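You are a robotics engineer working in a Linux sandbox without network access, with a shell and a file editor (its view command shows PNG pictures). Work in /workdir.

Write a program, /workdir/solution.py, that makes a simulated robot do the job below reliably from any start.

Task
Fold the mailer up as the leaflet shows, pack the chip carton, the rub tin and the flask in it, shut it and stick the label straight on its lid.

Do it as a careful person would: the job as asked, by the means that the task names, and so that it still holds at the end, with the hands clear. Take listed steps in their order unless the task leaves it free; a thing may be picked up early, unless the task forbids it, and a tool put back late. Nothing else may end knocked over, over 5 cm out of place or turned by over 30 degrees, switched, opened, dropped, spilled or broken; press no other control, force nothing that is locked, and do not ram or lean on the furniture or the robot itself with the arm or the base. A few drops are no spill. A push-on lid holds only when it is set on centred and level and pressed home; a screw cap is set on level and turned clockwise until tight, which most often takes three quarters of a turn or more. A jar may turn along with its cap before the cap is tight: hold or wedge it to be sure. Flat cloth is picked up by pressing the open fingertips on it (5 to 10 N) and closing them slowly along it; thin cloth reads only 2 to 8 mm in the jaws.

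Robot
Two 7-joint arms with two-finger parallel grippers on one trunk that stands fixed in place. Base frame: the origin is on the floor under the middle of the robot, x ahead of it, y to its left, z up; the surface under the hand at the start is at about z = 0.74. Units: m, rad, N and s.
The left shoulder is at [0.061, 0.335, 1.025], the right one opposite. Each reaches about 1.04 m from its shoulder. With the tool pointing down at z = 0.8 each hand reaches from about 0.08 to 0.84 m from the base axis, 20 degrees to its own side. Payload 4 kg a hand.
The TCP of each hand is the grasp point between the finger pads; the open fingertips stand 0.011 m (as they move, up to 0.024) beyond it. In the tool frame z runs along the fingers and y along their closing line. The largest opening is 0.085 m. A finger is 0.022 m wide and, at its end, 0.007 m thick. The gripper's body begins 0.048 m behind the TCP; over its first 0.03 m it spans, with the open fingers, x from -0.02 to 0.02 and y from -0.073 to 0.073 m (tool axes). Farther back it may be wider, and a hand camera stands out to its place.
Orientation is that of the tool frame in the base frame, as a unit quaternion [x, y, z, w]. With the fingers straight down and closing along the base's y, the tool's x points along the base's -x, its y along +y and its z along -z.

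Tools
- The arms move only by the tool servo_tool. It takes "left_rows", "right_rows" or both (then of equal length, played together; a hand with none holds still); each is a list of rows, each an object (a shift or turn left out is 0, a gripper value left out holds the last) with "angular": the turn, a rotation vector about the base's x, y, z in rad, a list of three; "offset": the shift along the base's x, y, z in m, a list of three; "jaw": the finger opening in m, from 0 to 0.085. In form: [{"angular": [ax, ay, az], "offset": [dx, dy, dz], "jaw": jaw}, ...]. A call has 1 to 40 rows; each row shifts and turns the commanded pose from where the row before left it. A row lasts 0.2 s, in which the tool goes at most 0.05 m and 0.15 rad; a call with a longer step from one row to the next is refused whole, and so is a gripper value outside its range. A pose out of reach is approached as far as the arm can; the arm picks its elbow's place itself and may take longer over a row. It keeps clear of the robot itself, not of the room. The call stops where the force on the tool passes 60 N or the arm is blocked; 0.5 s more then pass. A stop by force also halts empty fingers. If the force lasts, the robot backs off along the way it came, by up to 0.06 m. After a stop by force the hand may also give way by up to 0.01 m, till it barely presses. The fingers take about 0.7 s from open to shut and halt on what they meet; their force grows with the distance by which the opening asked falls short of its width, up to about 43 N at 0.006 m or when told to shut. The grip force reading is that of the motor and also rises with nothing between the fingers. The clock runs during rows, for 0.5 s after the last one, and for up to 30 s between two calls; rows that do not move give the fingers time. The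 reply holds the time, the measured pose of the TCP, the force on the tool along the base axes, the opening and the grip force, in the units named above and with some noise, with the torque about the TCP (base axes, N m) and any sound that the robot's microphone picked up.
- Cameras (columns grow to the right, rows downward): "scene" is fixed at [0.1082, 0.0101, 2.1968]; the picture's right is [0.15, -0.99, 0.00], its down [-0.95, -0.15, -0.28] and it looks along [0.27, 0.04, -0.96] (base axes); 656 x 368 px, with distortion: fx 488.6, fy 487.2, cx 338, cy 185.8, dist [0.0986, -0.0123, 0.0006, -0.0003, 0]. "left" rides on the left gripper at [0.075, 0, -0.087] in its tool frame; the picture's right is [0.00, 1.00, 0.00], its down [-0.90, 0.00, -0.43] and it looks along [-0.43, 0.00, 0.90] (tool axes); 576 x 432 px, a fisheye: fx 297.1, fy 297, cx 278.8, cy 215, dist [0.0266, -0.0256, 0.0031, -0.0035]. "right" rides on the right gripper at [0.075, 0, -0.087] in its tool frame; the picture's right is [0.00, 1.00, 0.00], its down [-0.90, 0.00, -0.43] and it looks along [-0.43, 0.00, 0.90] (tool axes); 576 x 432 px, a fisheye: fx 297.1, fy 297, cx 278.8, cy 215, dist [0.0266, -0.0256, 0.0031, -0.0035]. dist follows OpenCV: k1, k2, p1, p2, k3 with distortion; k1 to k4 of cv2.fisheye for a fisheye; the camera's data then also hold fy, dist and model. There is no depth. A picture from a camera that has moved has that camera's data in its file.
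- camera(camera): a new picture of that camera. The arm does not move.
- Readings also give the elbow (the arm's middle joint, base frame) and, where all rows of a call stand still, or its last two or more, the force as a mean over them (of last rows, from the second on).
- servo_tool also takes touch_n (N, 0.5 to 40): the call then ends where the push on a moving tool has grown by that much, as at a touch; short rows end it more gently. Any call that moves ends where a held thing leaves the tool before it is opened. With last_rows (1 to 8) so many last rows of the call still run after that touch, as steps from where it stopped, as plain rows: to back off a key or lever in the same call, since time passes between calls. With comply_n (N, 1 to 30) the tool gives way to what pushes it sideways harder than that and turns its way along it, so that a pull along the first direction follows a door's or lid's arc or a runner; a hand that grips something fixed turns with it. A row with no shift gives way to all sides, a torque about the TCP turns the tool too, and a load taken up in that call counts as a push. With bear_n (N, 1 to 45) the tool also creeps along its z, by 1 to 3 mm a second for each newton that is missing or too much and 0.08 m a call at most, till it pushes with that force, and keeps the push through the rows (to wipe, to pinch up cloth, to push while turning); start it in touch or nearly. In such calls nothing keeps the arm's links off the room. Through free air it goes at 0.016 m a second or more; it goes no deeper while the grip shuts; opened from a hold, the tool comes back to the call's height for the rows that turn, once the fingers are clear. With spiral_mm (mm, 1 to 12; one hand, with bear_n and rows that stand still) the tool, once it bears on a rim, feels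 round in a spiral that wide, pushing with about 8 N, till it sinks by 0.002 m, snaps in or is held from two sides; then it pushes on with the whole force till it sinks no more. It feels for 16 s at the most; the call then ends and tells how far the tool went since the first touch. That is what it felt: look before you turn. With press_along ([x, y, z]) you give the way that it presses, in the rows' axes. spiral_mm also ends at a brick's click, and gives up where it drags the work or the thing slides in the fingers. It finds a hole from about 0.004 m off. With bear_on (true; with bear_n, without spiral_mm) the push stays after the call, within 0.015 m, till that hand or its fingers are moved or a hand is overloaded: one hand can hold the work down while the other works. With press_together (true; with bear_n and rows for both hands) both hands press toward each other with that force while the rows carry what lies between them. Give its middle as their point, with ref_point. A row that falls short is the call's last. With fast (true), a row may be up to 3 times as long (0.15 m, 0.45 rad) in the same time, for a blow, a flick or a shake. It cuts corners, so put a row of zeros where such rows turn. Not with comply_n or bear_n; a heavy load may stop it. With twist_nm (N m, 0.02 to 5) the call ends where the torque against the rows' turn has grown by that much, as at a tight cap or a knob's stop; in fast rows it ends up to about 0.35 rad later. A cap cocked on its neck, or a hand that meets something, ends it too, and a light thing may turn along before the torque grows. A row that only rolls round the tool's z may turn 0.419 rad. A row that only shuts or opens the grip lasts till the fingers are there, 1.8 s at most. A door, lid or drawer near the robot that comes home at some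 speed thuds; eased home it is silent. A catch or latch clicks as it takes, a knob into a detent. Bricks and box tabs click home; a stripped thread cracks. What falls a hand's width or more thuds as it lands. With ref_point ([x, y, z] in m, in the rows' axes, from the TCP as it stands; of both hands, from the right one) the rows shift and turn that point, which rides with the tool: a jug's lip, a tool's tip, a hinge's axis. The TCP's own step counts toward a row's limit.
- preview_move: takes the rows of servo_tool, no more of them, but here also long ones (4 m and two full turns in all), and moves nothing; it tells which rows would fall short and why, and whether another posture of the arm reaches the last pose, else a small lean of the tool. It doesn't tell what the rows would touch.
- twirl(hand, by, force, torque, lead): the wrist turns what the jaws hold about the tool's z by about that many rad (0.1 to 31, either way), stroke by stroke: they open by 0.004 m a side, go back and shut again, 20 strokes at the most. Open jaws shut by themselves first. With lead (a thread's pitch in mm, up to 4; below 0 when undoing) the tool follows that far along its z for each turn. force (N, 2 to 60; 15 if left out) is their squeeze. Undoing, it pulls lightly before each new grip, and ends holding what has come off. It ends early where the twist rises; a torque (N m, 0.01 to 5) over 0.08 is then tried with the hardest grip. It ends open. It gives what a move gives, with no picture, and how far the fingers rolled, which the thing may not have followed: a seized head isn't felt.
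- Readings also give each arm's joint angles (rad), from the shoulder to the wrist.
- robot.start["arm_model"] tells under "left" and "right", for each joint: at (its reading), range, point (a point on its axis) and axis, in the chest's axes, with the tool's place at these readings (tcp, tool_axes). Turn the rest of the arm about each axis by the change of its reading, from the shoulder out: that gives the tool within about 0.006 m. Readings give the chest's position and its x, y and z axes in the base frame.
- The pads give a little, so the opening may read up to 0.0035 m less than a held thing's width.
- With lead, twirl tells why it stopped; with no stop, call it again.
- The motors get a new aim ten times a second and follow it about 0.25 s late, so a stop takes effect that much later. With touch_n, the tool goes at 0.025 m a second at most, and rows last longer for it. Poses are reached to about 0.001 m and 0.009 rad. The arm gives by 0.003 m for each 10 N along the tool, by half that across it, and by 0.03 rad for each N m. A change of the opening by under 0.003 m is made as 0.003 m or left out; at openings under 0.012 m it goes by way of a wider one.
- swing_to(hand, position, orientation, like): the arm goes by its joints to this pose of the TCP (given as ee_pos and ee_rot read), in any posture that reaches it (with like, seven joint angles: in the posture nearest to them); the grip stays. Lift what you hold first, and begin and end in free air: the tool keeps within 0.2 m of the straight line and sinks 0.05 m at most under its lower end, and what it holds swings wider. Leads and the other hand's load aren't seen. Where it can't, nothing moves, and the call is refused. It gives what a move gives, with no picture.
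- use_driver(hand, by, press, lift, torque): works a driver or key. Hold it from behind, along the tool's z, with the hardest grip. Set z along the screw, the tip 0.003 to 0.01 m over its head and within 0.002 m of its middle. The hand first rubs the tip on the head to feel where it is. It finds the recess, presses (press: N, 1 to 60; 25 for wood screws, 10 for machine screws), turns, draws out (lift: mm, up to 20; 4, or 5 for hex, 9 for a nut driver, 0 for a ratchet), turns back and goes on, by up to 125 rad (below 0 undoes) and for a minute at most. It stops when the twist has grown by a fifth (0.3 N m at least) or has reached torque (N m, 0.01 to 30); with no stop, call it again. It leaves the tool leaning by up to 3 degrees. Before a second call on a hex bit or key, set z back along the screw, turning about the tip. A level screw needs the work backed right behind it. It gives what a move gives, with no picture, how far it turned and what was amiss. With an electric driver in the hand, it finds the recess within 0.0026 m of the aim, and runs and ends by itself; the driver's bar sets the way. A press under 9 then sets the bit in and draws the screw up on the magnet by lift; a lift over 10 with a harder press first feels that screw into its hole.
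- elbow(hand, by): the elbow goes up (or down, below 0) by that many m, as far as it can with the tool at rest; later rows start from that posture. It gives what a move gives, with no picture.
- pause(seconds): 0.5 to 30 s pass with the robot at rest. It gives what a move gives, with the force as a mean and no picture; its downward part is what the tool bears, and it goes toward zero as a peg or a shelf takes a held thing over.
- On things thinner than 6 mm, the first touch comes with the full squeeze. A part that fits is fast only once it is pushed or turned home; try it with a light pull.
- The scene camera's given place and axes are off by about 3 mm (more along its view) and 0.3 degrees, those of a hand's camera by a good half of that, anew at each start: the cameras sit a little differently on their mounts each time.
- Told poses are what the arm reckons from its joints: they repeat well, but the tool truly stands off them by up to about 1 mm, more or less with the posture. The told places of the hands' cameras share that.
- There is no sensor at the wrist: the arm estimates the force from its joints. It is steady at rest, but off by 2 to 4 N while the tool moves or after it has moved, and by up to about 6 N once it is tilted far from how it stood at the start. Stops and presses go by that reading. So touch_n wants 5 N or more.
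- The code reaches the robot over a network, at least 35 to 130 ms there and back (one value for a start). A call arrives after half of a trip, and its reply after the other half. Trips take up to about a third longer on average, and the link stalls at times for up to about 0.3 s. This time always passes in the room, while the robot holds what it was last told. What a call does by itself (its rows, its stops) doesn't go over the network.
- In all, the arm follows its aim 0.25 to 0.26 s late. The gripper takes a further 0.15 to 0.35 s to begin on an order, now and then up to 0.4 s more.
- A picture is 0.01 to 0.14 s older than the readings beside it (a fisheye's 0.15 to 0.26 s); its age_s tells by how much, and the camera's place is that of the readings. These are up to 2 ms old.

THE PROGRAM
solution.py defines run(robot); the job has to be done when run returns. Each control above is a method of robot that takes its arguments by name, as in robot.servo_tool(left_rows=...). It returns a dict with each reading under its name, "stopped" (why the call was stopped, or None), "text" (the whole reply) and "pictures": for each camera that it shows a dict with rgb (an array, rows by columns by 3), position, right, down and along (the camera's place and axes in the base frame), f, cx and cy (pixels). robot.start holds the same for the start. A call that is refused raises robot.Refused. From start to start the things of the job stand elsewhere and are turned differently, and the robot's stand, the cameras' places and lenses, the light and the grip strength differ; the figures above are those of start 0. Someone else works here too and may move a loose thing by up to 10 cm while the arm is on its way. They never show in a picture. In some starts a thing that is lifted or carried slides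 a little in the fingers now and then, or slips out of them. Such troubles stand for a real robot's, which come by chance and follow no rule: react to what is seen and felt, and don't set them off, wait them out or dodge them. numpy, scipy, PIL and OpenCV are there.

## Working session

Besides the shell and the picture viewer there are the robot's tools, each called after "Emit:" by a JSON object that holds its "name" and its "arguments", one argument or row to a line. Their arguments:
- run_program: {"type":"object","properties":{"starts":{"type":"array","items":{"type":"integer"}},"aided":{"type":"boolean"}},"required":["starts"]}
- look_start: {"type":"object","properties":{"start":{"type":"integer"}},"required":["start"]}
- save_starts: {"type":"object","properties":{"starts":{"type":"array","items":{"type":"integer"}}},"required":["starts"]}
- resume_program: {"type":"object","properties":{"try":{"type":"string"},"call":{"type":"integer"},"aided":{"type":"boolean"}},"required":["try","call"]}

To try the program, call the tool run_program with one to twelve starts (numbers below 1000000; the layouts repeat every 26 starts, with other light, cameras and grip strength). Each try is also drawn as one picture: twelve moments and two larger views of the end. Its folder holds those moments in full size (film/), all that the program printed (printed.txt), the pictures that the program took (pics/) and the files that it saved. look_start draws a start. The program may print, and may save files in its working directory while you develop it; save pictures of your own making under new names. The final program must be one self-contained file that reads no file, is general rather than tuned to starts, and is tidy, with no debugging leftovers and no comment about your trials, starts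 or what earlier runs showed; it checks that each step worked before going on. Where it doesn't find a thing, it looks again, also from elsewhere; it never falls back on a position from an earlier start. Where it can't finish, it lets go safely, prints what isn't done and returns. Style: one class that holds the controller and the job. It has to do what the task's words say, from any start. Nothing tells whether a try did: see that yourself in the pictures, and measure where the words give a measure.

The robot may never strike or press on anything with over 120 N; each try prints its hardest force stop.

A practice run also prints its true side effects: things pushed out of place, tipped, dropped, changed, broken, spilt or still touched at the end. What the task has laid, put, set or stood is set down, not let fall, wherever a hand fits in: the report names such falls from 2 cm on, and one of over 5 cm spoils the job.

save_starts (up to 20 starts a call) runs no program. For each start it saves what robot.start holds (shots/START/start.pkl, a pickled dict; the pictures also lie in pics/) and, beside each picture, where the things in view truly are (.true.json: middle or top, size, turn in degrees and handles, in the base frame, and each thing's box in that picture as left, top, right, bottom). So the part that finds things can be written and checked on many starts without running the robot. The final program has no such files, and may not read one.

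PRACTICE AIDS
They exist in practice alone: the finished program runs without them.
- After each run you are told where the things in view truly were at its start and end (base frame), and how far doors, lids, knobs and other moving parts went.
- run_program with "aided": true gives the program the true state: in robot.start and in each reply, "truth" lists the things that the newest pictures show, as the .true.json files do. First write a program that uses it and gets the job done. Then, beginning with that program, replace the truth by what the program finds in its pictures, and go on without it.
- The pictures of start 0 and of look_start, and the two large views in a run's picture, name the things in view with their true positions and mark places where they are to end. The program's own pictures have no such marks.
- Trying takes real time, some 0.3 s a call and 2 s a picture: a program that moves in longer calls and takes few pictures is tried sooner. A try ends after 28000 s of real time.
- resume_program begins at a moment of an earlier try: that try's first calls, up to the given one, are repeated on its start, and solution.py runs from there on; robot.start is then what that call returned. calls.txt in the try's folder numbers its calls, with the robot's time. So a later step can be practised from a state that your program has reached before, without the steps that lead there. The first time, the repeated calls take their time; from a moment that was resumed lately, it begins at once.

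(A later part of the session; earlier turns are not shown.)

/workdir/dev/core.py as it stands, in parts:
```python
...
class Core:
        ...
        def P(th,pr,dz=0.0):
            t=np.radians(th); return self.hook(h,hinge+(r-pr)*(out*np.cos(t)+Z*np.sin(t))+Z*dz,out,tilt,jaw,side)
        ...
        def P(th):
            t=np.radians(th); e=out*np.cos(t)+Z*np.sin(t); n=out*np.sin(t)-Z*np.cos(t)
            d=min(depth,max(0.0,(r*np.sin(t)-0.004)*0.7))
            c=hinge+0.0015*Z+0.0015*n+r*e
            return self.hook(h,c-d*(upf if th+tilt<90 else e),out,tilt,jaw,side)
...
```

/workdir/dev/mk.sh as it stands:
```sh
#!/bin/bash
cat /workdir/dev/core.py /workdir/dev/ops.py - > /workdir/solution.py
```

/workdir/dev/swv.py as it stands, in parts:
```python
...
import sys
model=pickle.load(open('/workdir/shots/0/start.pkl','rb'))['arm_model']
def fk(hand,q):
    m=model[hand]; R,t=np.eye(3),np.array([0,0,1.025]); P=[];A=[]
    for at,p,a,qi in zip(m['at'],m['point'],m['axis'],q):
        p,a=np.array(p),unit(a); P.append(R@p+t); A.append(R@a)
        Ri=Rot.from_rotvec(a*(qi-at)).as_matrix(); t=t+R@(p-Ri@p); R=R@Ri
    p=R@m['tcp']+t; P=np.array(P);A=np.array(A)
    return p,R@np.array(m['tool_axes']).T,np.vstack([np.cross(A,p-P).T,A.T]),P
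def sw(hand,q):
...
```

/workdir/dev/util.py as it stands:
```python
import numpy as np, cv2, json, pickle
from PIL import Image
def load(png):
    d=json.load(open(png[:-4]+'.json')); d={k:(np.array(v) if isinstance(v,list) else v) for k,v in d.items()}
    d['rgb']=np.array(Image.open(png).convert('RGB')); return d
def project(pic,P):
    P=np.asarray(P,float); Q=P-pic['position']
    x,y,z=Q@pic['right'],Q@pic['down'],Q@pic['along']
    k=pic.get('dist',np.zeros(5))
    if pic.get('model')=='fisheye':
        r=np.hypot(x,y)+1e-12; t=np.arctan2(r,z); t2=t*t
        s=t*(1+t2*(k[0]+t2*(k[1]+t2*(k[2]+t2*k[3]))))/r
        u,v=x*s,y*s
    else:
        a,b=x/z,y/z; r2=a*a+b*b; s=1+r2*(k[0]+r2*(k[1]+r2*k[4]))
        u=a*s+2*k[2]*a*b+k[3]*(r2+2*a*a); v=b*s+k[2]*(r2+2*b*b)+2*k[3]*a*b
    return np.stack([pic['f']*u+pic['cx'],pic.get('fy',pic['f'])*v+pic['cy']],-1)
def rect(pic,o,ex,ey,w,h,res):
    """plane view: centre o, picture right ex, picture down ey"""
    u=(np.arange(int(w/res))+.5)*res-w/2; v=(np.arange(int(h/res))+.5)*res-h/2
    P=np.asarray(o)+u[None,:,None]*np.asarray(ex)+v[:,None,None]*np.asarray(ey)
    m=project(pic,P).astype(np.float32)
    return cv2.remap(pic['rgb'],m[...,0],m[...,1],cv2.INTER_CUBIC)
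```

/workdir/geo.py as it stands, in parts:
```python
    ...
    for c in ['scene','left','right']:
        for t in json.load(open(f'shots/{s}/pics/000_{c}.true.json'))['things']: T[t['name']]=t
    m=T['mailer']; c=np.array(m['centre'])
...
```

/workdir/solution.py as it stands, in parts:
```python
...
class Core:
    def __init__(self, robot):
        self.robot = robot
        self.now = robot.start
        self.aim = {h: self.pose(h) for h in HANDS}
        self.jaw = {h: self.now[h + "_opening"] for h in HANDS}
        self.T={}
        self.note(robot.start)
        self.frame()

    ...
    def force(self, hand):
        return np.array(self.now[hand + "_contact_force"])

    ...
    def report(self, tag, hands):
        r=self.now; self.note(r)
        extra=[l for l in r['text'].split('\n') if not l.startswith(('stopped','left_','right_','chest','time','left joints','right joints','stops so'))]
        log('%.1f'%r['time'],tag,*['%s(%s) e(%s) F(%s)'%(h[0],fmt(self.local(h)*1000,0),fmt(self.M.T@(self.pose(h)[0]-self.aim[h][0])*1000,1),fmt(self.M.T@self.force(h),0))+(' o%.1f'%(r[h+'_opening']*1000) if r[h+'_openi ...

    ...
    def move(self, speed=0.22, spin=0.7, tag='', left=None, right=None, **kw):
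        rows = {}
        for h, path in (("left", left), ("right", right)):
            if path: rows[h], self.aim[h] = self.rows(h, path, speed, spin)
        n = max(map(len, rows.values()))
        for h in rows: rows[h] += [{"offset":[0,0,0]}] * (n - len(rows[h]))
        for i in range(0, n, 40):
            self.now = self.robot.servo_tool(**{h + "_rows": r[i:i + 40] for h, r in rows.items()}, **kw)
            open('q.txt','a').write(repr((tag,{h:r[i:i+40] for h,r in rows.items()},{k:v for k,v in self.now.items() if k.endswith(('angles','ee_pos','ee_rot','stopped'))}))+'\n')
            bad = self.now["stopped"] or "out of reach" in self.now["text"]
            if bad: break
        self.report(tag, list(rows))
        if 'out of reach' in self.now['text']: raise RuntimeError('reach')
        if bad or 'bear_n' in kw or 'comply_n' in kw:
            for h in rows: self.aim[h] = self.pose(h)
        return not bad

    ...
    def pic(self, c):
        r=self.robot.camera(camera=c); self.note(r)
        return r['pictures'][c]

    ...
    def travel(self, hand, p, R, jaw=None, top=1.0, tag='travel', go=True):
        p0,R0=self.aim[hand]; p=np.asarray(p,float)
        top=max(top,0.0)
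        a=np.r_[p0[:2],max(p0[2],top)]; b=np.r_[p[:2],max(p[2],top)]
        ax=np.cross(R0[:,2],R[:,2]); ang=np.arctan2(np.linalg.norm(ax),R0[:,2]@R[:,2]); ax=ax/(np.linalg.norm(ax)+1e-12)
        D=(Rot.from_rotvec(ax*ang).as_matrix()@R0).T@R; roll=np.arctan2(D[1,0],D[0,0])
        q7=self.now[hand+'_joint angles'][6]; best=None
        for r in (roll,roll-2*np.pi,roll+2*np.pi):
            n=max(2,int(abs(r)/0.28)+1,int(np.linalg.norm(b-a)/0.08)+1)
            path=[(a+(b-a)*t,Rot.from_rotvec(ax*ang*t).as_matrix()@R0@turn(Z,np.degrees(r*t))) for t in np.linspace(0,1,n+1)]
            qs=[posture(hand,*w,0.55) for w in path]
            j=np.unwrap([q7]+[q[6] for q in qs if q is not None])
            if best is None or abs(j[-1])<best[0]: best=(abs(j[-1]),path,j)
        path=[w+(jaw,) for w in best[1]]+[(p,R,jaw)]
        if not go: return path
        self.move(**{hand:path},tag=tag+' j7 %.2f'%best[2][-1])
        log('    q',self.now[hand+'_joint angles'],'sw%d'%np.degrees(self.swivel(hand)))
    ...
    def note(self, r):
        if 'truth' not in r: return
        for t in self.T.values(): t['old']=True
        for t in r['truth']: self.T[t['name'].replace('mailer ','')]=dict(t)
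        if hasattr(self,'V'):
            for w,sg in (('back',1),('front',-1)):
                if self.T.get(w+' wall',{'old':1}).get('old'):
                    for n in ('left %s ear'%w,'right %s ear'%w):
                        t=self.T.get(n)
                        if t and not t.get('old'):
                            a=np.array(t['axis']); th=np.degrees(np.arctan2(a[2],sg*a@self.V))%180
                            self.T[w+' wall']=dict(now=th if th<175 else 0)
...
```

```bash
cd /workdir; python -c "
from PIL import Image
im=Image.open('start0/pics/000_scene.png').crop((315,15,470,120)).resize((1240,840),Image.LANCZOS); im.save('pics/b.png')
"; ls runs/*/pics/*.png | wc -l; cat shots/17/pics/000_scene.true.json | python -c "
import json,sys
for t in json.load(sys.stdin)['things']: print(t)" | cut -c1-330
```

```text
133
{'name': 'mailer', 'centre': [0.435, 0.029, 0.741], 'size': [0.196, 0.118, 0.003], 'yaw': -86.0, 'tilt': 0, 'foot_top_z': [0.74, 0.743], 'box': [291, 162, 338, 215]}
{'name': 'chip carton', 'centre': [0.531, 0.374, 0.748], 'size': [0.095, 0.052, 0.016], 'yaw': 33.0, 'tilt': 0, 'foot_top_z': [0.74, 0.756]}
{'name': 'mailer inside', 'top': [0.439, 0.03, 0.743], 'size': [0.152, 0.091], 'yaw': -86.0}
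{'name': 'rub tin', 'centre': [0.609, 0.51, 0.748], 'size': [0.091, 0.055, 0.016], 'yaw': 135.0, 'tilt': 0, 'foot_top_z': [0.74, 0.756], 'box': [331, 75, 346, 92]}
{'name': 'flask', 'centre': [0.698, 0.334, 0.748], 'size': [0.099, 0.046, 0.016], 'yaw': 78.0, 'tilt': 0, 'foot_top_z': [0.74, 0.756], 'box': [359, 100, 371, 121]}
{'name': 'label', 'centre': [0.462, -0.363, 0.815], 'size': [0.092, 0.096, 0.0], 'yaw': -58.0, 'tilt': 0, 'foot_top_z': [0.814, 0.816], 'box': [322, 269, 371, 321]}
{'name': 'mailer left inner wall', 'centre': [0.419, 0.24, 0.741], 'handles': [[0.416, 0.267, 0.741]], 'moves': 'turns', 'axis': [1.0, 0.08, 0.0], 'pivot': [0.421, 0.205, 0.741], 'now': 0.0, 'shut_open': [90.0, 0.0], 'box': [286, 133, 310, 151]}
{'name': 'mailer left wall top', 'centre': [0.421, 0.202, 0.741], 'moves': 'turns', 'axis': [1.0, 0.08, 0.0], 'pivot': [0.422, 0.198, 0.741], 'now': 0.0, 'shut_open': [90.0, 0.0], 'box': [288, 146, 311, 152]}
{'name': 'mailer left outer wall', 'centre': [0.424, 0.163, 0.741], 'moves': 'turns', 'axis': [1.0, 0.08, 0.0], 'pivot': [0.427, 0.127, 0.741], 'now': -0.0, 'shut_open': [90.0, 0.0], 'box': [287, 147, 320, 168]}
{'name': 'mailer left back ear', 'centre': [0.518, 0.158, 0.741], 'handles': [[0.513, 0.178, 0.741]], 'moves': 'turns', 'axis': [1.0, 0.08, 0.0], 'pivot': [0.522, 0.131, 0.741], 'now': 0.0, 'shut_open': [90.0, 0.0], 'box': [325, 146, 341, 159]}
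{'name': 'mailer right outer wall', 'centre': [0.445, -0.104, 0.741], 'moves': 'turns', 'axis': [-1.0, -0.08, 0.0], 'pivot': [0.442, -0.069, 0.741], 'now': -0.0, 'shut_open': [90.0, 0.0], 'box': [303, 206, 344, 234]}
{'name': 'mailer right wall top', 'centre': [0.448, -0.143, 0.741], 'moves': 'turns', 'axis': [-1.0, -0.08, 0.0], 'pivot': [0.448, -0.139, 0.741], 'now': 0.0, 'shut_open': [90.0, 0.0], 'box': [310, 225, 343, 236]}
{'name': 'mailer right inner wall', 'centre': [0.451, -0.181, 0.741], 'handles': [[0.453, -0.208, 0.741]], 'moves': 'turns', 'axis': [-1.0, -0.08, 0.0], 'pivot': [0.448, -0.146, 0.741], 'now': 0.0, 'shut_open': [90.0, 0.0], 'box': [310, 226, 349, 256]}
{'name': 'mailer right back ear', 'centre': [0.537, -0.085, 0.741], 'handles': [[0.534, -0.105, 0.741]], 'moves': 'turns', 'axis': [-1.0, -0.08, 0.0], 'pivot': [0.537, -0.058, 0.741], 'now': 0.0, 'shut_open': [90.0, 0.0], 'box': [339, 200, 359, 219]}
{'name': 'mailer left front ear', 'centre': [0.333, 0.143, 0.741], 'handles': [[0.335, 0.164, 0.741]], 'moves': 'turns', 'axis': [1.0, 0.08, 0.0], 'pivot': [0.332, 0.117, 0.741], 'now': -0.0, 'shut_open': [90.0, 0.0], 'box': [271, 157, 290, 173]}
{'name': 'mailer right front ear', 'centre': [0.351, -0.099, 0.741], 'handles': [[0.356, -0.119, 0.741]], 'moves': 'turns', 'axis': [-1.0, -0.08, 0.0], 'pivot': [0.347, -0.072, 0.741], 'now': -0.0, 'shut_open': [90.0, 0.0], 'box': [283, 214, 306, 234]}
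```

View /workdir/runs/023_start17/film.png

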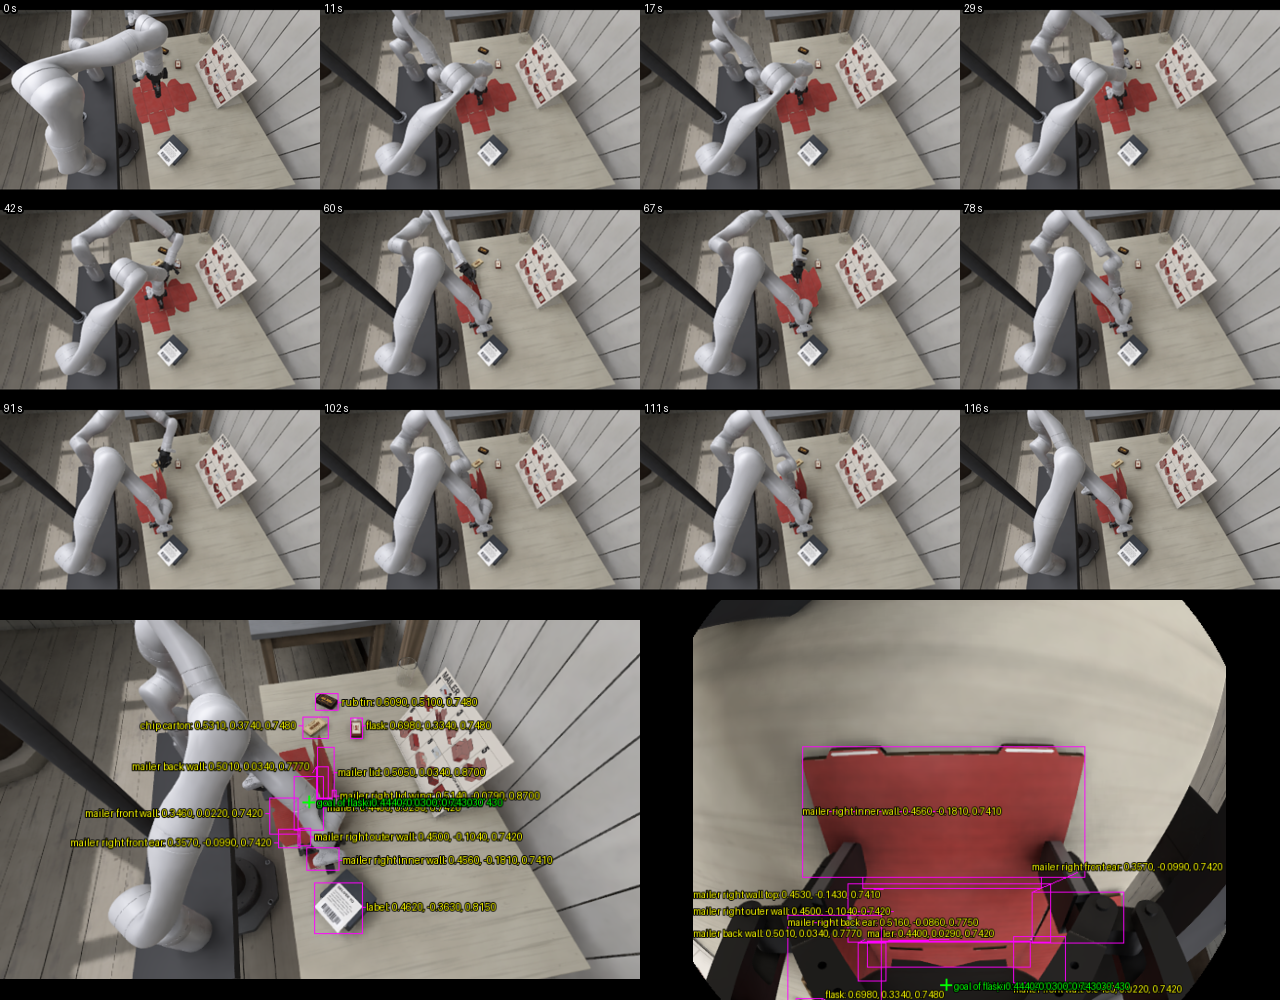

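```bash
cd /workdir; cat > dev/tiles.py <<'E'
import sys; sys.path.insert(0,'dev')
from util import *
half=[(0,-0.1293),(0.096,-0.1293),(0.125,-0.125),(0.149,-0.112),(0.149,-0.0603),(0.2445,-0.053),(0.2445,0.053),(0.149,0.0603),(0.149,0.112),(0.125,0.125),(0.088,0.13),(0.127,0.153),(0.148,0.181),(0.148,0.216),(0.085,0.24),(0.083,0.29),(0.06,0.3085),(0,0.3085)]
out=np.array(half+[(-u,v) for u,v in half[::-1]])
tiles=[]; res=0.005
for s in range(26):
    pic=load(f'shots/{s}/pics/000_scene.png')
    im=rect(pic,[0.6,0,0.74],[0,-1,0],[-1,0,0],1.56,1.0,res).copy()
    px=lambda P:np.c_[(0.78-P[:,1])/res,(1.1-P[:,0])/res].round().astype(np.int32)
    T={}
    for c in ['scene','left','right']:
        for t in json.load(open(f'shots/{s}/pics/000_{c}.true.json'))['things']: T[t['name']]=t
    def put(t,P,col):
        a=np.radians(t['yaw']); M=np.array([[np.cos(a),-np.sin(a)],[np.sin(a),np.cos(a)]]); cv2.polylines(im,[px(P@M.T+t['centre'][:2])],True,col,1)
    put(T['mailer'],out,(255,255,0))
    for n in ('chip carton','rub tin','flask','label'):
        if n in T: put(T[n],np.array([[1,1],[1,-1],[-1,-1],[-1,1]])*np.array(T[n]['size'][:2])/2,(0,255,255))
    cv2.circle(im,tuple(int(v) for v in px(np.array([[0.45,0]]))[0]),2,(0,255,0),-1)
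    cv2.putText(im,str(s),(4,16),0,0.6,(255,0,255),2); tiles.append(im)
tiles+=[0*tiles[0]]*4
Image.fromarray(np.vstack([np.hstack(tiles[i:i+5]) for i in range(0,30,5)])).save('pics/tiles.png')
E
python dev/tiles.py
```

```text
(no output)
```

View /workdir/pics/tiles.png

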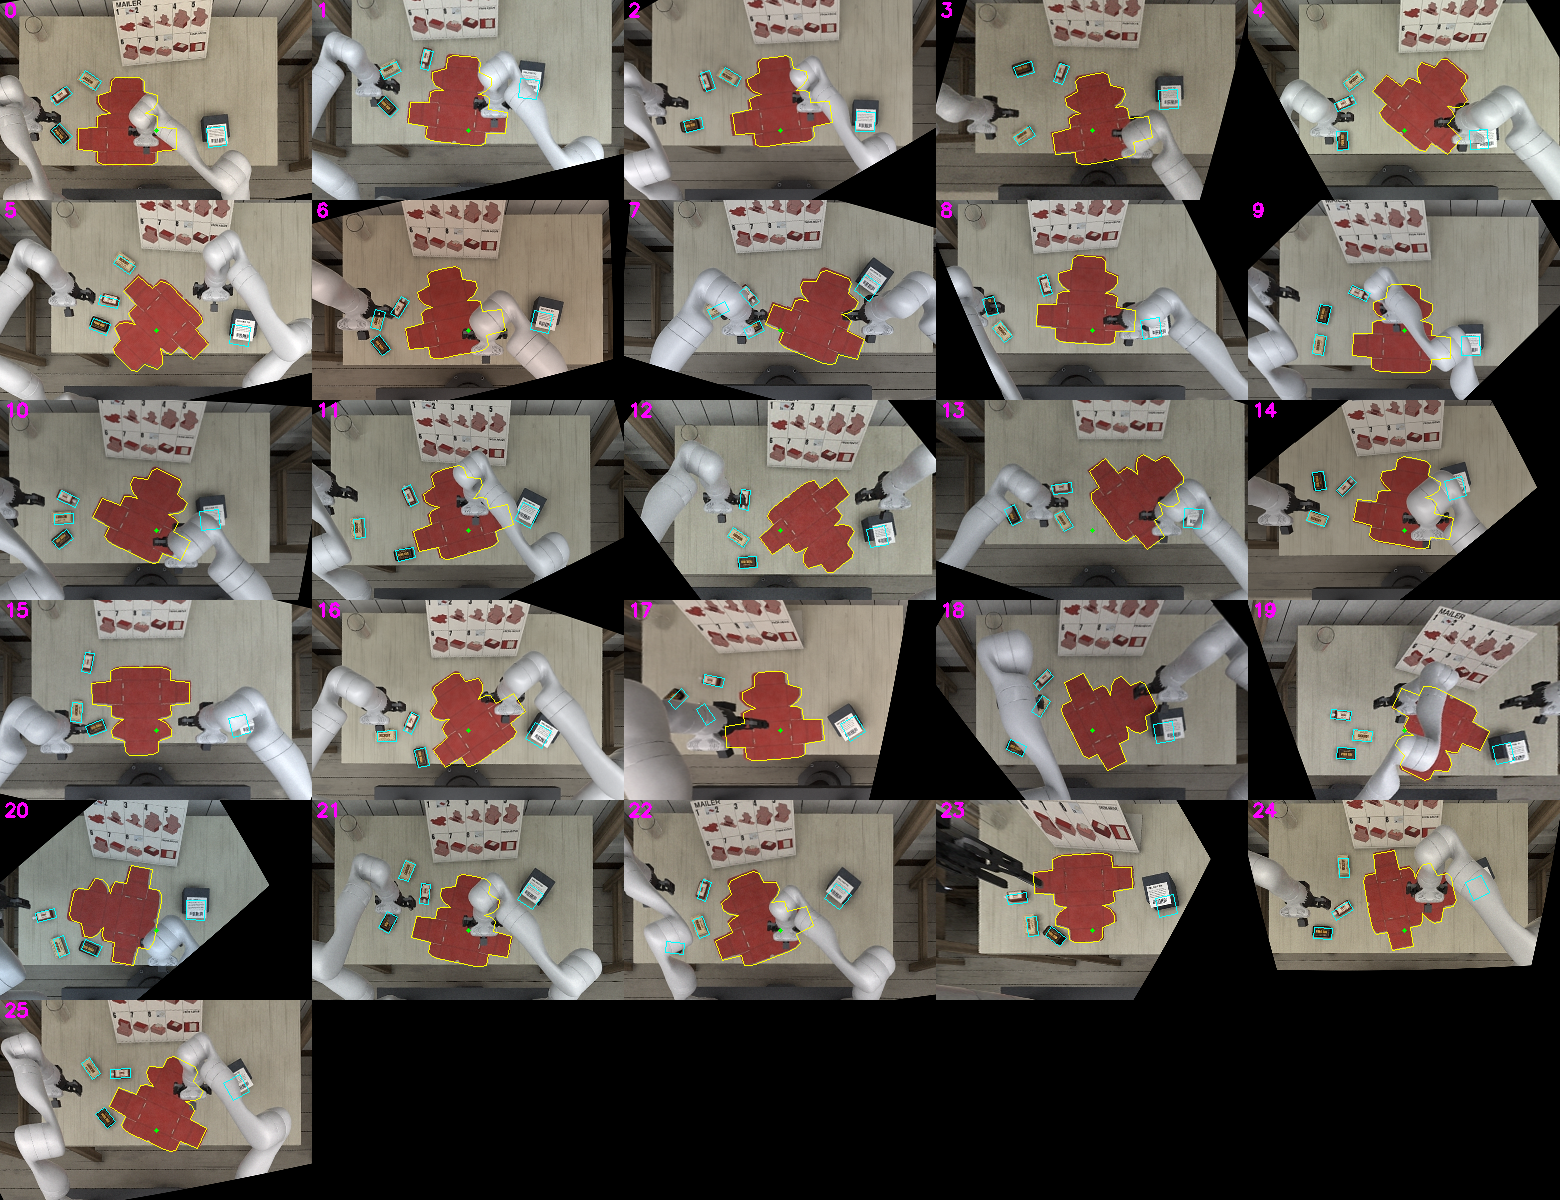

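```bash
cd /workdir; mv dev/core.py dev/core_old.py; mv dev/ops.py dev/ops_old.py
cat > dev/core.py <<'E'
import time, pickle
import numpy as np
import cv2
from scipy.spatial.transform import Rotation as Rot
np.set_printoptions(precision=4,suppress=True,linewidth=200)

HANDS = {-1: "left", 1: "right"}
SIDE = {"left": -1, "right": 1}
X, Y, Z = np.eye(3)
LIMITS = np.array([3.054, 2.199, 3.054, 2.53, 3.054, 2.042, 3.054])
LOG=open('log.txt','w')
def log(*a):
    print(*a,file=LOG,flush=True)
def fmt(v,n=0): return ','.join('%.*f'%(n,x) for x in v)
def vec(*a): return np.array(a,float)
def turn(axis, degrees):
    return Rot.from_rotvec(np.radians(degrees) * np.asarray(axis, float)).as_matrix()
def unit(v):
    v = np.asarray(v, float)
    return v / np.linalg.norm(v)
def tool(z, x):
    z = unit(z); x = unit(np.asarray(x) - z * np.dot(x, z))
    return np.column_stack([x, np.cross(z, x), z])
def lean(camera, u=0.0, v=0.0):
    """tool pointing down, its wrist leaning by u and v degrees toward +x and +y"""
    return tool(-vec(np.tan(np.radians(u)), np.tan(np.radians(v)), 1), camera)
def tip_length(jaw):
    return 0.011 + 0.93 * (np.sqrt(0.0571 ** 2 - (0.0376 - (0.085 - jaw) / 2) ** 2) - 0.043)
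def sind(a): return np.sin(np.radians(a))
def cosd(a): return np.cos(np.radians(a))
def span(a,b,step=6): return np.linspace(a,b,int(abs(b-a)/step)+2)
FINGER=np.array([(x,y,z) for x in (-0.011,0.011) for y,z in ((0,0),(0.007,0),(0.012,-0.005))])
SHUT=np.vstack([FINGER,FINGER*[1,-1,1]])

def posture(hand, p, R, swivel, flip=1):
    s = SIDE[hand]
    S = np.array([0.06, -0.33 * s, 1.025])
    d = p - 0.3096 * R[:, 2] - S
    D = np.linalg.norm(d); L1, L2 = 0.4208, 0.3143
    if D > L1 + L2 - 0.004 or D<0.2: return None
    n = d / D
    up = unit(Z - n * n[2]); out = s * np.cross(n, up)
    a = (L1 ** 2 - L2 ** 2 + D * D) / (2 * D)
    E = a * n + np.sqrt(L1 ** 2 - a * a) * (np.cos(swivel) * up + np.sin(swivel) * out)
    a1, a2 = np.arctan2(E[1], E[0]), np.arccos(E[2] / L1)
    M = Rot.from_euler("ZY", [a1, a2]).as_matrix()
    b = M.T @ (d - E) / L2
    a3, a4 = np.arctan2(b[1], b[0]), np.arccos(np.clip(b[2], -1, 1))
    M = M @ Rot.from_euler("ZY", [a3, a4]).as_matrix()
    W = M.T @ R @ np.diag([-1.0, -1.0, 1.0])
    a6 = flip * np.arccos(np.clip(W[2, 2], -1, 1))
    a5, a7 = np.arctan2(flip * W[1, 2], flip * W[0, 2]), np.arctan2(flip * W[2, 1], -flip * W[2, 0])
    return np.array([s * a1, a2, -s * a3, a4, -s * a5, a6, -s * a7])

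def rodrigues(a,t):
    K=np.array([[0,-a[2],a[1]],[a[2],0,-a[0]],[-a[1],a[0],0]]); return np.eye(3)+np.sin(t)*K+(1-np.cos(t))*K@K

class Core:
    def __init__(self, robot):
        self.robot = robot
        self.now = robot.start
        self.model = robot.start.get('arm_model') or ARM_MODEL
        self.aim = {h: self.pose(h) for h in SIDE}
        self.jaw = {h: self.now[h + "_opening"] if self.now[h + "_opening"]>0.012 else 0.0 for h in SIDE}
        self.T={}; self.calls=0
        self.note(robot.start)
        if 'mailer' not in self.T: self.pic('scene')
        self.frame()

    # ---- truth
    def note(self, r):
        if 'truth' not in r: return
        for t in self.T.values(): t['old']=True
        for t in r['truth']: self.T[t['name'].replace('mailer ','')]=dict(t)
        if hasattr(self,'M'):
            for w,sg in (('back',1),('front',-1)):
                if self.T.get(w+' wall',{'old':1}).get('old'):
                    for n in ('left %s ear'%w,'right %s ear'%w):
                        t=self.T.get(n)
                        if t and not t.get('old'):
                            a=np.array(t['axis']); th=np.degrees(np.arctan2(a[2],sg*a@self.M[:,1]))%180
                            self.T[w+' wall']=dict(now=th if th<175 else 0)
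    def frame(self):
        m=self.T['mailer']; self.C=np.array(m['centre']); self.C[2]=0.74
        self.yaw=m['yaw']; self.M=turn(Z,m['yaw'])
    def angles(self,all=False):
        ab=lambda n:''.join(w[0] for w in n.split())
        last=self.__dict__.setdefault('last',{}); out=[]
        for n,t in sorted(self.T.items()):
            if 'now' in t and (abs(t['now']-last.get(n,0))>1.4 or all and abs(t['now'])>1.4):
                last[n]=t['now']; out.append('%s=%d%s'%(ab(n),round(t['now']),'?'*t.get('old',0)))
        m=self.T['mailer']; d=self.M.T@(np.array(m['centre'])-self.C-[0,0,0.001])*1000; a=(m['yaw']-self.yaw+180)%360-180
        if np.abs(d).max()>1.4 or a or m['tilt']: out.append('M%s(%s) y%d t%d'%('?'*m.get('old',0),fmt(d,0),a,m['tilt']))
        return ' '.join(out)
    def report(self, tag, hands):
        r=self.now; self.note(r); self.calls+=1
        extra=[l for l in r['text'].split('\n') if not l.startswith(('stopped','left_','right_','chest','time','left joints','right joints','stops so'))]
        log('%d %.0fs'%(self.calls,r['time']),tag,*['%s(%s) e(%s) F(%s)'%(h[0],fmt(self.tip(h)*1000),fmt(self.M.T@(self.pose(h)[0]-self.aim[h][0])*1000),fmt(self.force(h)))+(' o%.0f'%(r[h+'_opening']*1000) if r[h+'_opening']>0.0005 else '') for h in hands],('TOUCH' if 'as much as was asked' in (r['stopped'] or '') else (r['stopped'] or '').split(';')[0][8:120]),*extra,'|',self.angles())
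    def pic(self, c):
        r=self.robot.camera(camera=c); self.note(r); self.calls+=1
        if hasattr(self,'M'): log(self.calls,'pic',c,self.angles(True))
        return r['pictures'][c]

    # ---- state
    def pose(self, hand):
        return np.array(self.now[hand + "_ee_pos"]), Rot.from_quat(self.now[hand + "_ee_rot"]).as_matrix()
    def force(self, hand):
        return self.M.T@self.now[hand + "_contact_force"]
    def tip(self,h):
        p,R=self.pose(h); return self.M.T@(p+R[:,2]*tip_length(self.now[h+'_opening'])-self.C)
    def here(self,h):
        p,R=self.aim[h]; j=self.jaw[h]; return self.M.T@(p+R[:,2]*tip_length(j)-self.C), self.M.T@R, j
    def world(self,tip,R,jaw):
        return self.C+self.M@(tip-R[:,2]*tip_length(jaw)), self.M@R, jaw
    def chain(self,hand,q):
        m=self.model[hand]; R,t=np.eye(3),vec(0,0,1.025); P=[];A=[]
        for at,p,a,qi in zip(m['at'],m['point'],m['axis'],q):
            p,a=np.array(p),unit(a); P.append(R@p+t); A.append(R@a)
            Ri=rodrigues(a,qi-at); t=t+R@(p-Ri@p); R=R@Ri
        p=R@m['tcp']+t; P=np.array(P);A=np.array(A)
        return p,R@np.array(m['tool_axes']).T,np.vstack([np.cross(A,p-P).T,A.T]),P
    def swivel(self,hand,q=None):
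        P=self.chain(hand,self.now[hand+'_joint angles'] if q is None else q)[3]; s=SIDE[hand]; S=vec(0.06,-0.33*s,1.025); n=unit(P[5]-S); up=unit(Z-n*n[2]); e=P[3]-S
        return np.degrees(np.arctan2(e@(s*np.cross(n,up)),e@up))
    def follow(self,hand,path,q=None):
        """joint angles along a path of world poses"""
        q=np.array(self.now[hand+'_joint angles'] if q is None else q); out=[]
        for p,R,_ in path:
            for _ in range(12):
                p1,R1,J,_=self.chain(hand,q); e=np.r_[p-p1,Rot.from_matrix(R@R1.T).as_rotvec()]
                if np.abs(e).max()<0.004: break
                d=J.T@np.linalg.solve(J@J.T+1e-4*np.eye(6),e); q=q+d/max(1,np.abs(d).max()/0.25)
            out.append(q)
        return np.array(out)

    # ---- motion
    def rows(self, hand, path, speed, spin):
        p0, R0 = self.aim[hand]; out = []
        for p,R,jaw in path:
            d, a = p - p0, Rot.from_matrix(R @ R0.T).as_rotvec()
            n = max(1, int(np.ceil(max(np.linalg.norm(d) / (0.2 * speed), np.linalg.norm(a) / (0.2 * spin)) - 1e-6)))
            for i in range(1,n+1):
                out.append(dict(offset=(d / n).tolist(), angular=(a / n).tolist(), jaw=float(self.jaw[hand]+(jaw-self.jaw[hand])*i/n)))
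            p0, R0, self.jaw[hand] = p, R, jaw
        self.aim[hand]=(p0,R0)
        return out
    def move(self, paths, speed=0.22, spin=0.7, tag='', **kw):
        rows = {h:self.rows(h,[self.world(*w) for w in path],speed,spin) for h,path in paths.items()}
        n = max(map(len, rows.values()))
        for h in rows: rows[h] += [{"offset":[0,0,0]}] * (n - len(rows[h]))
        i=0
        while i<n:
            self.now = self.robot.servo_tool(**{h + "_rows": r[i:i + 40] for h, r in rows.items()}, **kw)
            bad = self.now["stopped"] or "out of reach" in self.now["text"]
            if bad and 'left the tool' in (self.now['stopped'] or ''):
                import re
                log('   resumed after:',self.now['stopped'][:60]); self.calls+=1
                i+=int(re.search(r'row (\d+)',self.now['stopped']).group(1)); bad=False; continue
            if bad: break
            i+=40; self.calls+=i<n
        self.report(tag, list(rows))
        if 'out of reach' in self.now['text']:
            log(*[(h,self.now[h+'_joint angles']) for h in rows]); raise RuntimeError('reach')
        if bad or 'bear_n' in kw or 'comply_n' in kw:
            for h in rows: self.sync(h)
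        return not bad
    def run(self,h,path,speed=0.22,tag='',**kw): return self.move({h:path},speed,tag=tag,**kw)
    def shift(self,h,d=0.0,speed=0.22,tag='',jaw=None,**kw):
        p,R,j=self.here(h); return self.run(h,[(p+d,R,j if jaw is None else jaw)],speed,tag,**kw)
    def grip(self,h,jaw,tag='grip'):
        self.now=self.robot.servo_tool(**{h+'_rows':[dict(jaw=float(jaw))]}); self.jaw[h]=jaw; self.report(tag,[h])
    def sync(self,h): self.aim[h]=(self.pose(h)[0],self.aim[h][1])
    def pause(self,s,h):
        self.now=self.robot.pause(seconds=s); self.report('pause',[h])
    def route(self,hand,goal,top,then=()):
        p0,R0,j0=self.here(hand); p,R,jaw=goal
        a=np.r_[p0[:2],max(p0[2],top)]; b=np.r_[p[:2],max(p[2],top)]
        ax=np.cross(R0[:,2],R[:,2]); ang=np.arctan2(np.linalg.norm(ax),R0[:,2]@R[:,2]); ax=ax/(np.linalg.norm(ax)+1e-12)
        D=(rodrigues(ax,ang)@R0).T@R; roll=np.arctan2(D[1,0],D[0,0]); best=None
        for r in (roll,roll-2*np.pi*np.sign(roll)):
            n=int(max(np.hypot(r,ang)/0.28,np.linalg.norm(b-a)/0.088))+1
            path=[(a+(b-a)*t,rodrigues(ax,ang*t)@R0@rodrigues(Z,r*t),jaw if t else j0) for t in np.linspace(0,1,n+1)]+[goal]
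            q=self.follow(hand,[self.world(*w) for w in path+list(then)])
            cost=np.maximum(np.abs(q)-LIMITS+0.1,0).max(0).sum()+0.001*abs(r)
            if best is None or cost<best[0]: best=(cost,path,q)
        if best[0]>0.01: log('   LIMIT',hand,fmt(np.abs(best[2]).max(0),2))
        return best[1]
    def travel(self,hand,goal,top=0.12,then=(),tag='travel'):
        self.run(hand,self.route(hand,goal,top,then),tag=tag)
        log('   q',fmt(self.now[hand+'_joint angles'],1),'sw%d'%self.swivel(hand))
    def swing(self, hand, goal, swivel=25):
        p,R,_=self.world(*goal)
        q = posture(hand, p, R, np.radians(swivel))
        self.now = self.robot.swing_to(hand=hand, position=p.tolist(), orientation=Rot.from_matrix(R).as_quat().tolist(), like=q.tolist())
        self.aim[hand] = (p, R)
        self.report('swing', [hand]); log('   q',fmt(self.now[hand+'_joint angles'],1),'sw%d'%self.swivel(hand))
    def bear(self,h,want,zero,tries=3):
        """steps the aim until the force on the tool is the wanted one"""
        for _ in range(tries):
            lack=np.nan_to_num(want-(self.force(h)-zero))
            if np.abs(lack).max()<2.5: break
            self.shift(h,-np.clip(lack*[0.0004,0.0004,0.0003],-0.009,0.009),0.04,'bear')
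    def hold(self,h,u,v,R,want,top=0.12):
        self.travel(h,(vec(u,v,0.008),R,0.085),top); self.sync(h); zero=self.force(h)
        self.shift(h,-0.011*Z,0.05,'down')
        self.bear(h,want,zero)
    def unhold(self,h,up=0.05):
        p,R,j=self.here(h); t=self.tip(h)
        self.run(h,[(t+0.002*Z,R,j),(t+up*Z,R,j)],tag='unhold')
E
python - <<'E'
import pickle
m=pickle.load(open('/workdir/shots/0/start.pkl','rb'))['arm_model']
import numpy as np
open('/workdir/dev/core.py','a').write('ARM_MODEL='+repr({h:{k:np.asarray(v).tolist() for k,v in m[h].items() if k in('at','point','axis','tcp','tool_axes')} for h in ('left','right')})+'\n')
E
cat > dev/ops.py <<'E'
nan=np.nan
def against(hinge,out,up,angle,reach,R,shape=SHUT,gap=0.0015):
    """tip place at which the shape touches the underside of a flap turned from out toward up"""
    e=out*cosd(angle)+up*sind(angle); n=out*sind(angle)-up*cosd(angle)
    return hinge+reach*e+(gap+(shape@R.T@-n).max())*n

def prise(c,h,hinge,out,length,R,push,to=44,top=0.1):
    back=(SHUT[SHUT[:,2]==0]@R.T@-out).max()
    def P(a,press): return (hinge+(length-press)*(out*cosd(a)+Z*sind(a))+back*out+z0*Z,R,0.0)
    z0=0.005; c.travel(h,P(0,-0.006),top); c.sync(h); zero=c.force(h)
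    c.shift(h,-0.008*Z,0.02,'touch',touch_n=6)
    z0=max(0.0003,c.here(h)[0][2]+0.0003); press=0.002
    c.run(h,[P(0,-0.005),P(0,press)],0.03,'press')
    for _ in range(4):
        lack=push-(c.force(h)-zero)@out
        if lack<1.5: break
        press+=min(0.004,lack/2200); c.run(h,[P(0,press)],0.03,'press')
    c.run(h,[P(a,press) for a in span(2,to,4)],0.04,'prise')
    c.run(h,[P(a,press) for a in span(to,to/2,5)]+[P(to/2,-0.014)],0.06,'off')

def shove_path(hinge,out,reach,R,a0,a1):
    return [(against(hinge,out,Z,a,reach,R(a)),R(a),0.0) for a in span(a0,a1)]

def front1(c):
    c.hold('right',0.03,0.035,lean(-Y,0,12),vec(0,4,32))
    hinge=vec(-0.015,-0.059,0.0)
    prise(c,'left',hinge-0.01*X,-Y,0.0703,lean(X,0,-3),13)
    R=lambda a: lean(X,0,np.interp(a,[20,90],[-25,-10]))
    path=shove_path(hinge+0.0015*Z,-Y,0.058,R,22,105)
    c.run('left',[(path[0][0]-0.02*Y,)+path[0][1:]]+path,0.08,'shove')
    c.run('left',shove_path(hinge+0.0015*Z,-Y,0.058,R,105,45),0.1,'back')

def back1(c):
    h='left'; c.frame()
    prise(c,h,vec(-0.095,0.092,0),-X,0.054,lean(Y,-3,0),9)
    ear=lambda th,ep: turn(X,th)@turn(Y,ep)
    R0=tool(X*cosd(28)-Y*sind(28),Y); R=ear(0,55)@R0
    hinge=vec(-0.095,0.088,0.0015); e=lambda a: -X*cosd(a)+Z*sind(a)
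    def P(a,d,j=0.03): return (hinge+0.054*e(a)-0.0015*e(a+90)-d*e(55)+e(145)*j/2,R,j)
    a=P(16,0.003)
    c.travel(h,(a[0]-0.012*X+0.03*Z,R,0.03),0)
    c.run(h,[(a[0]-0.012*X,R,0.03),a]+[P(16+39*t,0.003+0.025*t) for t in np.linspace(0,1,7)[1:]],0.06,'grab')
    c.run(h,[P(55,0.028,0.003)[:2]+(0.0,)],0.03,'pinch')
    c.unhold('right')
    c.hold('right',0.195,0.0,lean(X,10,0),vec(0,-3,34),top=0.06)
    H=vec(-0.095,0.059,0.0015); rel=ear(0,55).T@(c.here(h)[0]-H)
    def G(th,ep): return (H+ear(th,ep)@rel,ear(th,ep)@R0,0.0)
    ep=lambda th: np.interp(th,[20,85],[55,0])
    c.run(h,[G(t,ep(t)) for t in np.arange(5,126,5)],0.08,'stroke',spin=0.6)
    c.pause(2,h)
    c.run(h,[G(t,0) for t in np.arange(120,64,-5)],0.06,'back',spin=0.6)
    c.grip(h,0.03)
    c.shift(h,-c.here(h)[1][:,2]*0.07,tag='up')
    hinge=vec(0.01,0.059,0.0015)
    R=lambda a: lean(X,*np.interp(a,[90,135],[1,0])*vec(-30,25))
    path=shove_path(hinge,Y,0.06,R,65,158); a=path[0]
    c.run(h,[(a[0]+0.06*Y-0.2*X,)+a[1:],(a[0]+0.06*Y,)+a[1:]],tag='behind')
    c.run(h,path,0.08,'shove'); c.pause(5,h)
    c.run(h,shove_path(hinge,Y,0.06,R,158,80),0.08,'back')
    p,R,j=c.here(h)
    c.run(h,[(p+0.03*Y,R,j),(p+0.03*Y-0.22*X,R,j),(vec(-0.24,-0.1,0.11),lean(X),j)],tag='away')

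def front2(c):
    h='left'; hinge=vec(0.02,-0.059,0.0015)
    R=lambda a: lean(X,-10,np.interp(a,[50,90,130],[-20,-15,-10]))
    path=shove_path(hinge,-Y,0.058,R,45,158)
    c.travel(h,(path[0][0]-0.02*Y,)+path[0][1:],0.1)
    c.run(h,path,0.08,'shove'); c.pause(5,h)
    c.run(h,shove_path(hinge,-Y,0.058,R,158,75),0.08,'back')
    c.shift(h,0.06*Z)
E
cat > /tmp/r.py <<'E'
def run(robot):
    c=Core(robot); front1(c); back1(c); front2(c); c.unhold('right'); c.pic('left'); c.pic('scene')
E
dev/mk.sh < /tmp/r.py; python -c "import ast;ast.parse(open('solution.py').read())"
cat > dev/L <<'E'
#!/bin/bash
d=$(ls -d /workdir/runs/* | tail -${1:-1} | head -1); echo $d; cat $d/log.txt
E
chmod +x dev/L
```

```text
(no output)
```

Emit:
{"name": "run_program", "arguments": {
  "starts": [8],
  "aided": true
}}

```text
start 8: the program crashed; ended at 0 s after 1 calls; force stops 0; side effects: none; picture: runs/025_start8/film.png
truly, at the start (base frame, m): mailer middle [0.512, 0.032, 0.741], turned -93.0 degrees; chip carton middle [0.442, 0.451, 0.748], turned -140.0 degrees; mailer inside top [0.516, 0.032, 0.743], turned -93.0 degrees; rub tin middle [0.571, 0.509, 0.748], turned 16.0 degrees; flask middle [0.676, 0.237, 0.748], turned 16.0 degrees; label middle [0.459, -0.294, 0.815], turned -82.0 degrees; mailer right front ear middle [0.413, -0.085, 0.741], turned to -0.0 degrees (shut 90.0, open 0.0); mailer right outer wall middle [0.505, -0.102, 0.741], turned to -0.0 degrees (shut 90.0, open 0.0); mailer right wall top middle [0.503, -0.141, 0.741], turned to 0.0 degrees (shut 90.0, open 0.0); mailer front wall middle [0.418, 0.037, 0.741], turned to 0.0 degrees (shut 90.0, open 0.0); mailer right inner wall middle [0.501, -0.179, 0.741], turned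 to 0.0 degrees (shut 90.0, open 0.0); mailer right back ear middle [0.599, -0.094, 0.741], turned to 0.0 degrees (shut 90.0, open 0.0); mailer back wall middle [0.607, 0.027, 0.741], turned to -0.0 degrees (shut 90.0, open 0.0); label feeder middle [0.494, -0.289, 0.777], turned -82.0 degrees; mailer left front ear middle [0.425, 0.158, 0.741], turned to -0.0 degrees (shut 90.0, open 0.0); mailer left outer wall middle [0.519, 0.166, 0.741], turned to -0.0 degrees (shut 90.0, open 0.0)
truly, at the end (base frame, m): mailer middle [0.512, 0.032, 0.741], turned -93.0 degrees; chip carton middle [0.442, 0.451, 0.748], turned -140.0 degrees; mailer inside top [0.516, 0.032, 0.743], turned -93.0 degrees; rub tin middle [0.571, 0.509, 0.748], turned 16.0 degrees; flask middle [0.676, 0.237, 0.748], turned 16.0 degrees; label middle [0.459, -0.294, 0.815], turned -82.0 degrees; mailer right front ear middle [0.413, -0.085, 0.741], turned to -0.0 degrees (shut 90.0, open 0.0); mailer right outer wall middle [0.505, -0.102, 0.741], turned to -0.0 degrees (shut 90.0, open 0.0); mailer right wall top middle [0.503, -0.141, 0.741], turned to 0.0 degrees (shut 90.0, open 0.0); mailer front wall middle [0.418, 0.037, 0.741], turned to 0.0 degrees (shut 90.0, open 0.0); mailer right inner wall middle [0.501, -0.179, 0.741], turned to 0.0 degrees (shut 90.0, open 0.0); mailer right back ear middle [0.599, -0.094, 0.741], turned to 0.0 degrees (shut 90.0, open 0.0); mailer back wall middle [0.607, 0.027, 0.741], turned to -0.0 degrees (shut 90.0, open 0.0); label feeder middle [0.494, -0.289, 0.777], turned -82.0 degrees; mailer left front ear middle [0.425, 0.158, 0.741], turned to -0.0 degrees (shut 90.0, open 0.0); mailer left outer wall middle [0.519, 0.166, 0.741], turned to -0.0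 degrees (shut 90.0, open 0.0)
truly, parts that move: mailer right front ear turns from 90 (shut) to 0 (open) degrees: -0 at the start, -0 to -0 on the way, -0 at the end; mailer right outer wall turns from 90 (shut) to 0 (open) degrees: -0 at the start, -0 to -0 on the way, -0 at the end; mailer right wall top turns from 90 (shut) to 0 (open) degrees: 0 at the start, 0 to 0 on the way, 0 at the end; mailer front wall turns from 90 (shut) to 0 (open) degrees: 0 at the start, 0 to 0 on the way, 0 at the end; mailer right inner wall turns from 90 (shut) to 0 (open) degrees: 0 at the start, 0 to 0 on the way, 0 at the end; mailer right back ear turns from 90 (shut) to 0 (open) degrees: 0 at the start, 0 to 0 on the way, 0 at the end; mailer back wall turns from 90 (shut) to 0 (open) degrees: -0 at the start, -0 to -0 on the way, -0 at the end; mailer left front ear turns from 90 (shut) to 0 (open) degrees: -0 at the start, -0 to -0 on the way, -0 at the end
Traceback (most recent call last):
  File "solution.py", line 282, in run
    c=Core(robot); front1(c); back1(c); front2(c); c.unhold('right'); c.pic('left'); c.pic('scene')
                   ~~~~~~^^^
  File "solution.py", line 235, in front1
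    c.hold('right',0.03,0.035,lean(-Y,0,12),vec(0,4,32))
    ~~~~~~^^^^^^^^^^^^^^^^^^^^^^^^^^^^^^^^^^^^^^^^^^^^^^
  File "solution.py", line 204, in hold
    self.travel(h,(vec(u,v,0.008),R,0.085),top); self.sync(h); zero=self.force(h)
    ~~~~~~~~~~~^^^^^^^^^^^^^^^^^^^^^^^^^^^^^^^^
  File "solution.py", line 189, in travel
    self.run(hand,self.route(hand,goal,top,then),tag=tag)
    ~~~~~~~~^^^^^^^^^^^^^^^^^^^^^^^^^^^^^^^^^^^^^^^^^^^^^
  File "solution.py", line 167, in run
    def run(self,h,path,speed=0.22,tag='',**kw): return self.move({h:path},speed,tag=tag,**kw)
                                                        ~~~~~~~~~^^^^^^^^^^^^^^^^^^^^^^^^^^^^^
  File "solution.py", line 153, in move
    self.now = self.robot.servo_tool(**{h + "_rows": r[i:i + 40] for h, r in rows.items()}, **kw)
               ~~~~~~~~~~~~~~~~~~~~~^^^^^^^^^^^^^^^^^^^^^^^^^^^^^^^^^^^^^^^^^^^^^^^^^^^^^^^^^^^^^
Refused: 0.0853 is not a number from 0 to 0.085
```

```bash
/workdir/dev/L
```

```text
/workdir/runs/025_start8
```

```bash
cd /workdir; sed -i 's/jaw=float(self.jaw\[hand\]+(jaw-self.jaw\[hand\])\*i\/n)/jaw=float(np.clip(self.jaw[hand]+(jaw-self.jaw[hand])*i\/n,0,0.085))/' dev/core.py; dev/mk.sh < /tmp/r.py
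cat > dev/dry.py <<'E'
"""runs solution.py against a kinematic stand-in to catch plain errors"""
import sys,pickle,json,os,numpy as np
from scipy.spatial.transform import Rotation as Rot
s=sys.argv[1] if len(sys.argv)>1 else '8'
src=open('/workdir/solution.py').read(); os.chdir('/tmp'); G={}; exec(compile(src,'solution.py','exec'),G)
class R:
    class Refused(Exception): pass
    def __init__(s_):
        st=pickle.load(open(f'/workdir/shots/{s}/start.pkl','rb')); T={}
        for c in ['scene','left','right']:
            for t in json.load(open(f'/workdir/shots/{s}/pics/000_{c}.true.json'))['things']: T[t['name']]=t
        st['truth']=list(T.values()); st['text']=''; st['stopped']=None; s_.start=st; s_.now=dict(st); s_.c=G['Core'].__new__(G['Core']); s_.c.model=st['arm_model']
    def servo_tool(s_,**k):
        n=dict(s_.now)
        for h in ('left','right'):
            rows=k.get(h+'_rows') or []; p=np.array(n[h+'_ee_pos']); Rm=Rot.from_quat(n[h+'_ee_rot']); path=[]
            assert len(rows)<=40
            for r in rows:
                assert np.linalg.norm(r.get('offset',0))<=0.05 and 0<=r.get('jaw',0)<=0.085
                p=p+r.get('offset',0); Rm=Rot.from_rotvec(r.get('angular',[0,0,0]))*Rm; n[h+'_opening']=r.get('jaw',n[h+'_opening']); path.append((p,Rm.as_matrix(),0))
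            if rows:
                q=s_.c.follow(h,path,n[h+'_joint angles']); n[h+'_joint angles']=q[-1]; n[h+'_ee_pos']=p; n[h+'_ee_rot']=Rm.as_quat(); m=len(rows)
                over=np.abs(q).max(0)-G['LIMITS']
                if over.max()>0: G['log']('   OVER',h,np.round(over,2))
        n['time']+=0.2*m+0.7; s_.now=n; return n
    def swing_to(s_,hand,position,orientation,like):
        n=dict(s_.now); n[hand+'_ee_pos']=position; n[hand+'_ee_rot']=orientation; n[hand+'_joint angles']=like; s_.now=n; return n
    def pause(s_,seconds): s_.now['time']+=seconds; return s_.now
    def camera(s_,camera): return s_.now
G['run'](R())
E
python dev/dry.py 8 && grep -E "LIMIT|OVER|   q" /tmp/log.txt
```

```text
   q 0.4,1.1,-0.3,1.0,0.2,1.2,2.4 sw18
   q 0.5,0.7,-0.3,2.0,0.5,0.5,0.4 sw12
   q 0.2,0.9,-0.1,1.4,0.0,0.8,-0.2 sw5
   q -0.1,1.4,-0.3,0.5,-0.2,1.8,0.1 sw22
   q 0.7,0.8,0.7,1.9,-1.0,0.8,-1.0 sw-26
   q 0.6,0.6,-0.3,2.2,1.7,0.3,-0.9 sw11
```

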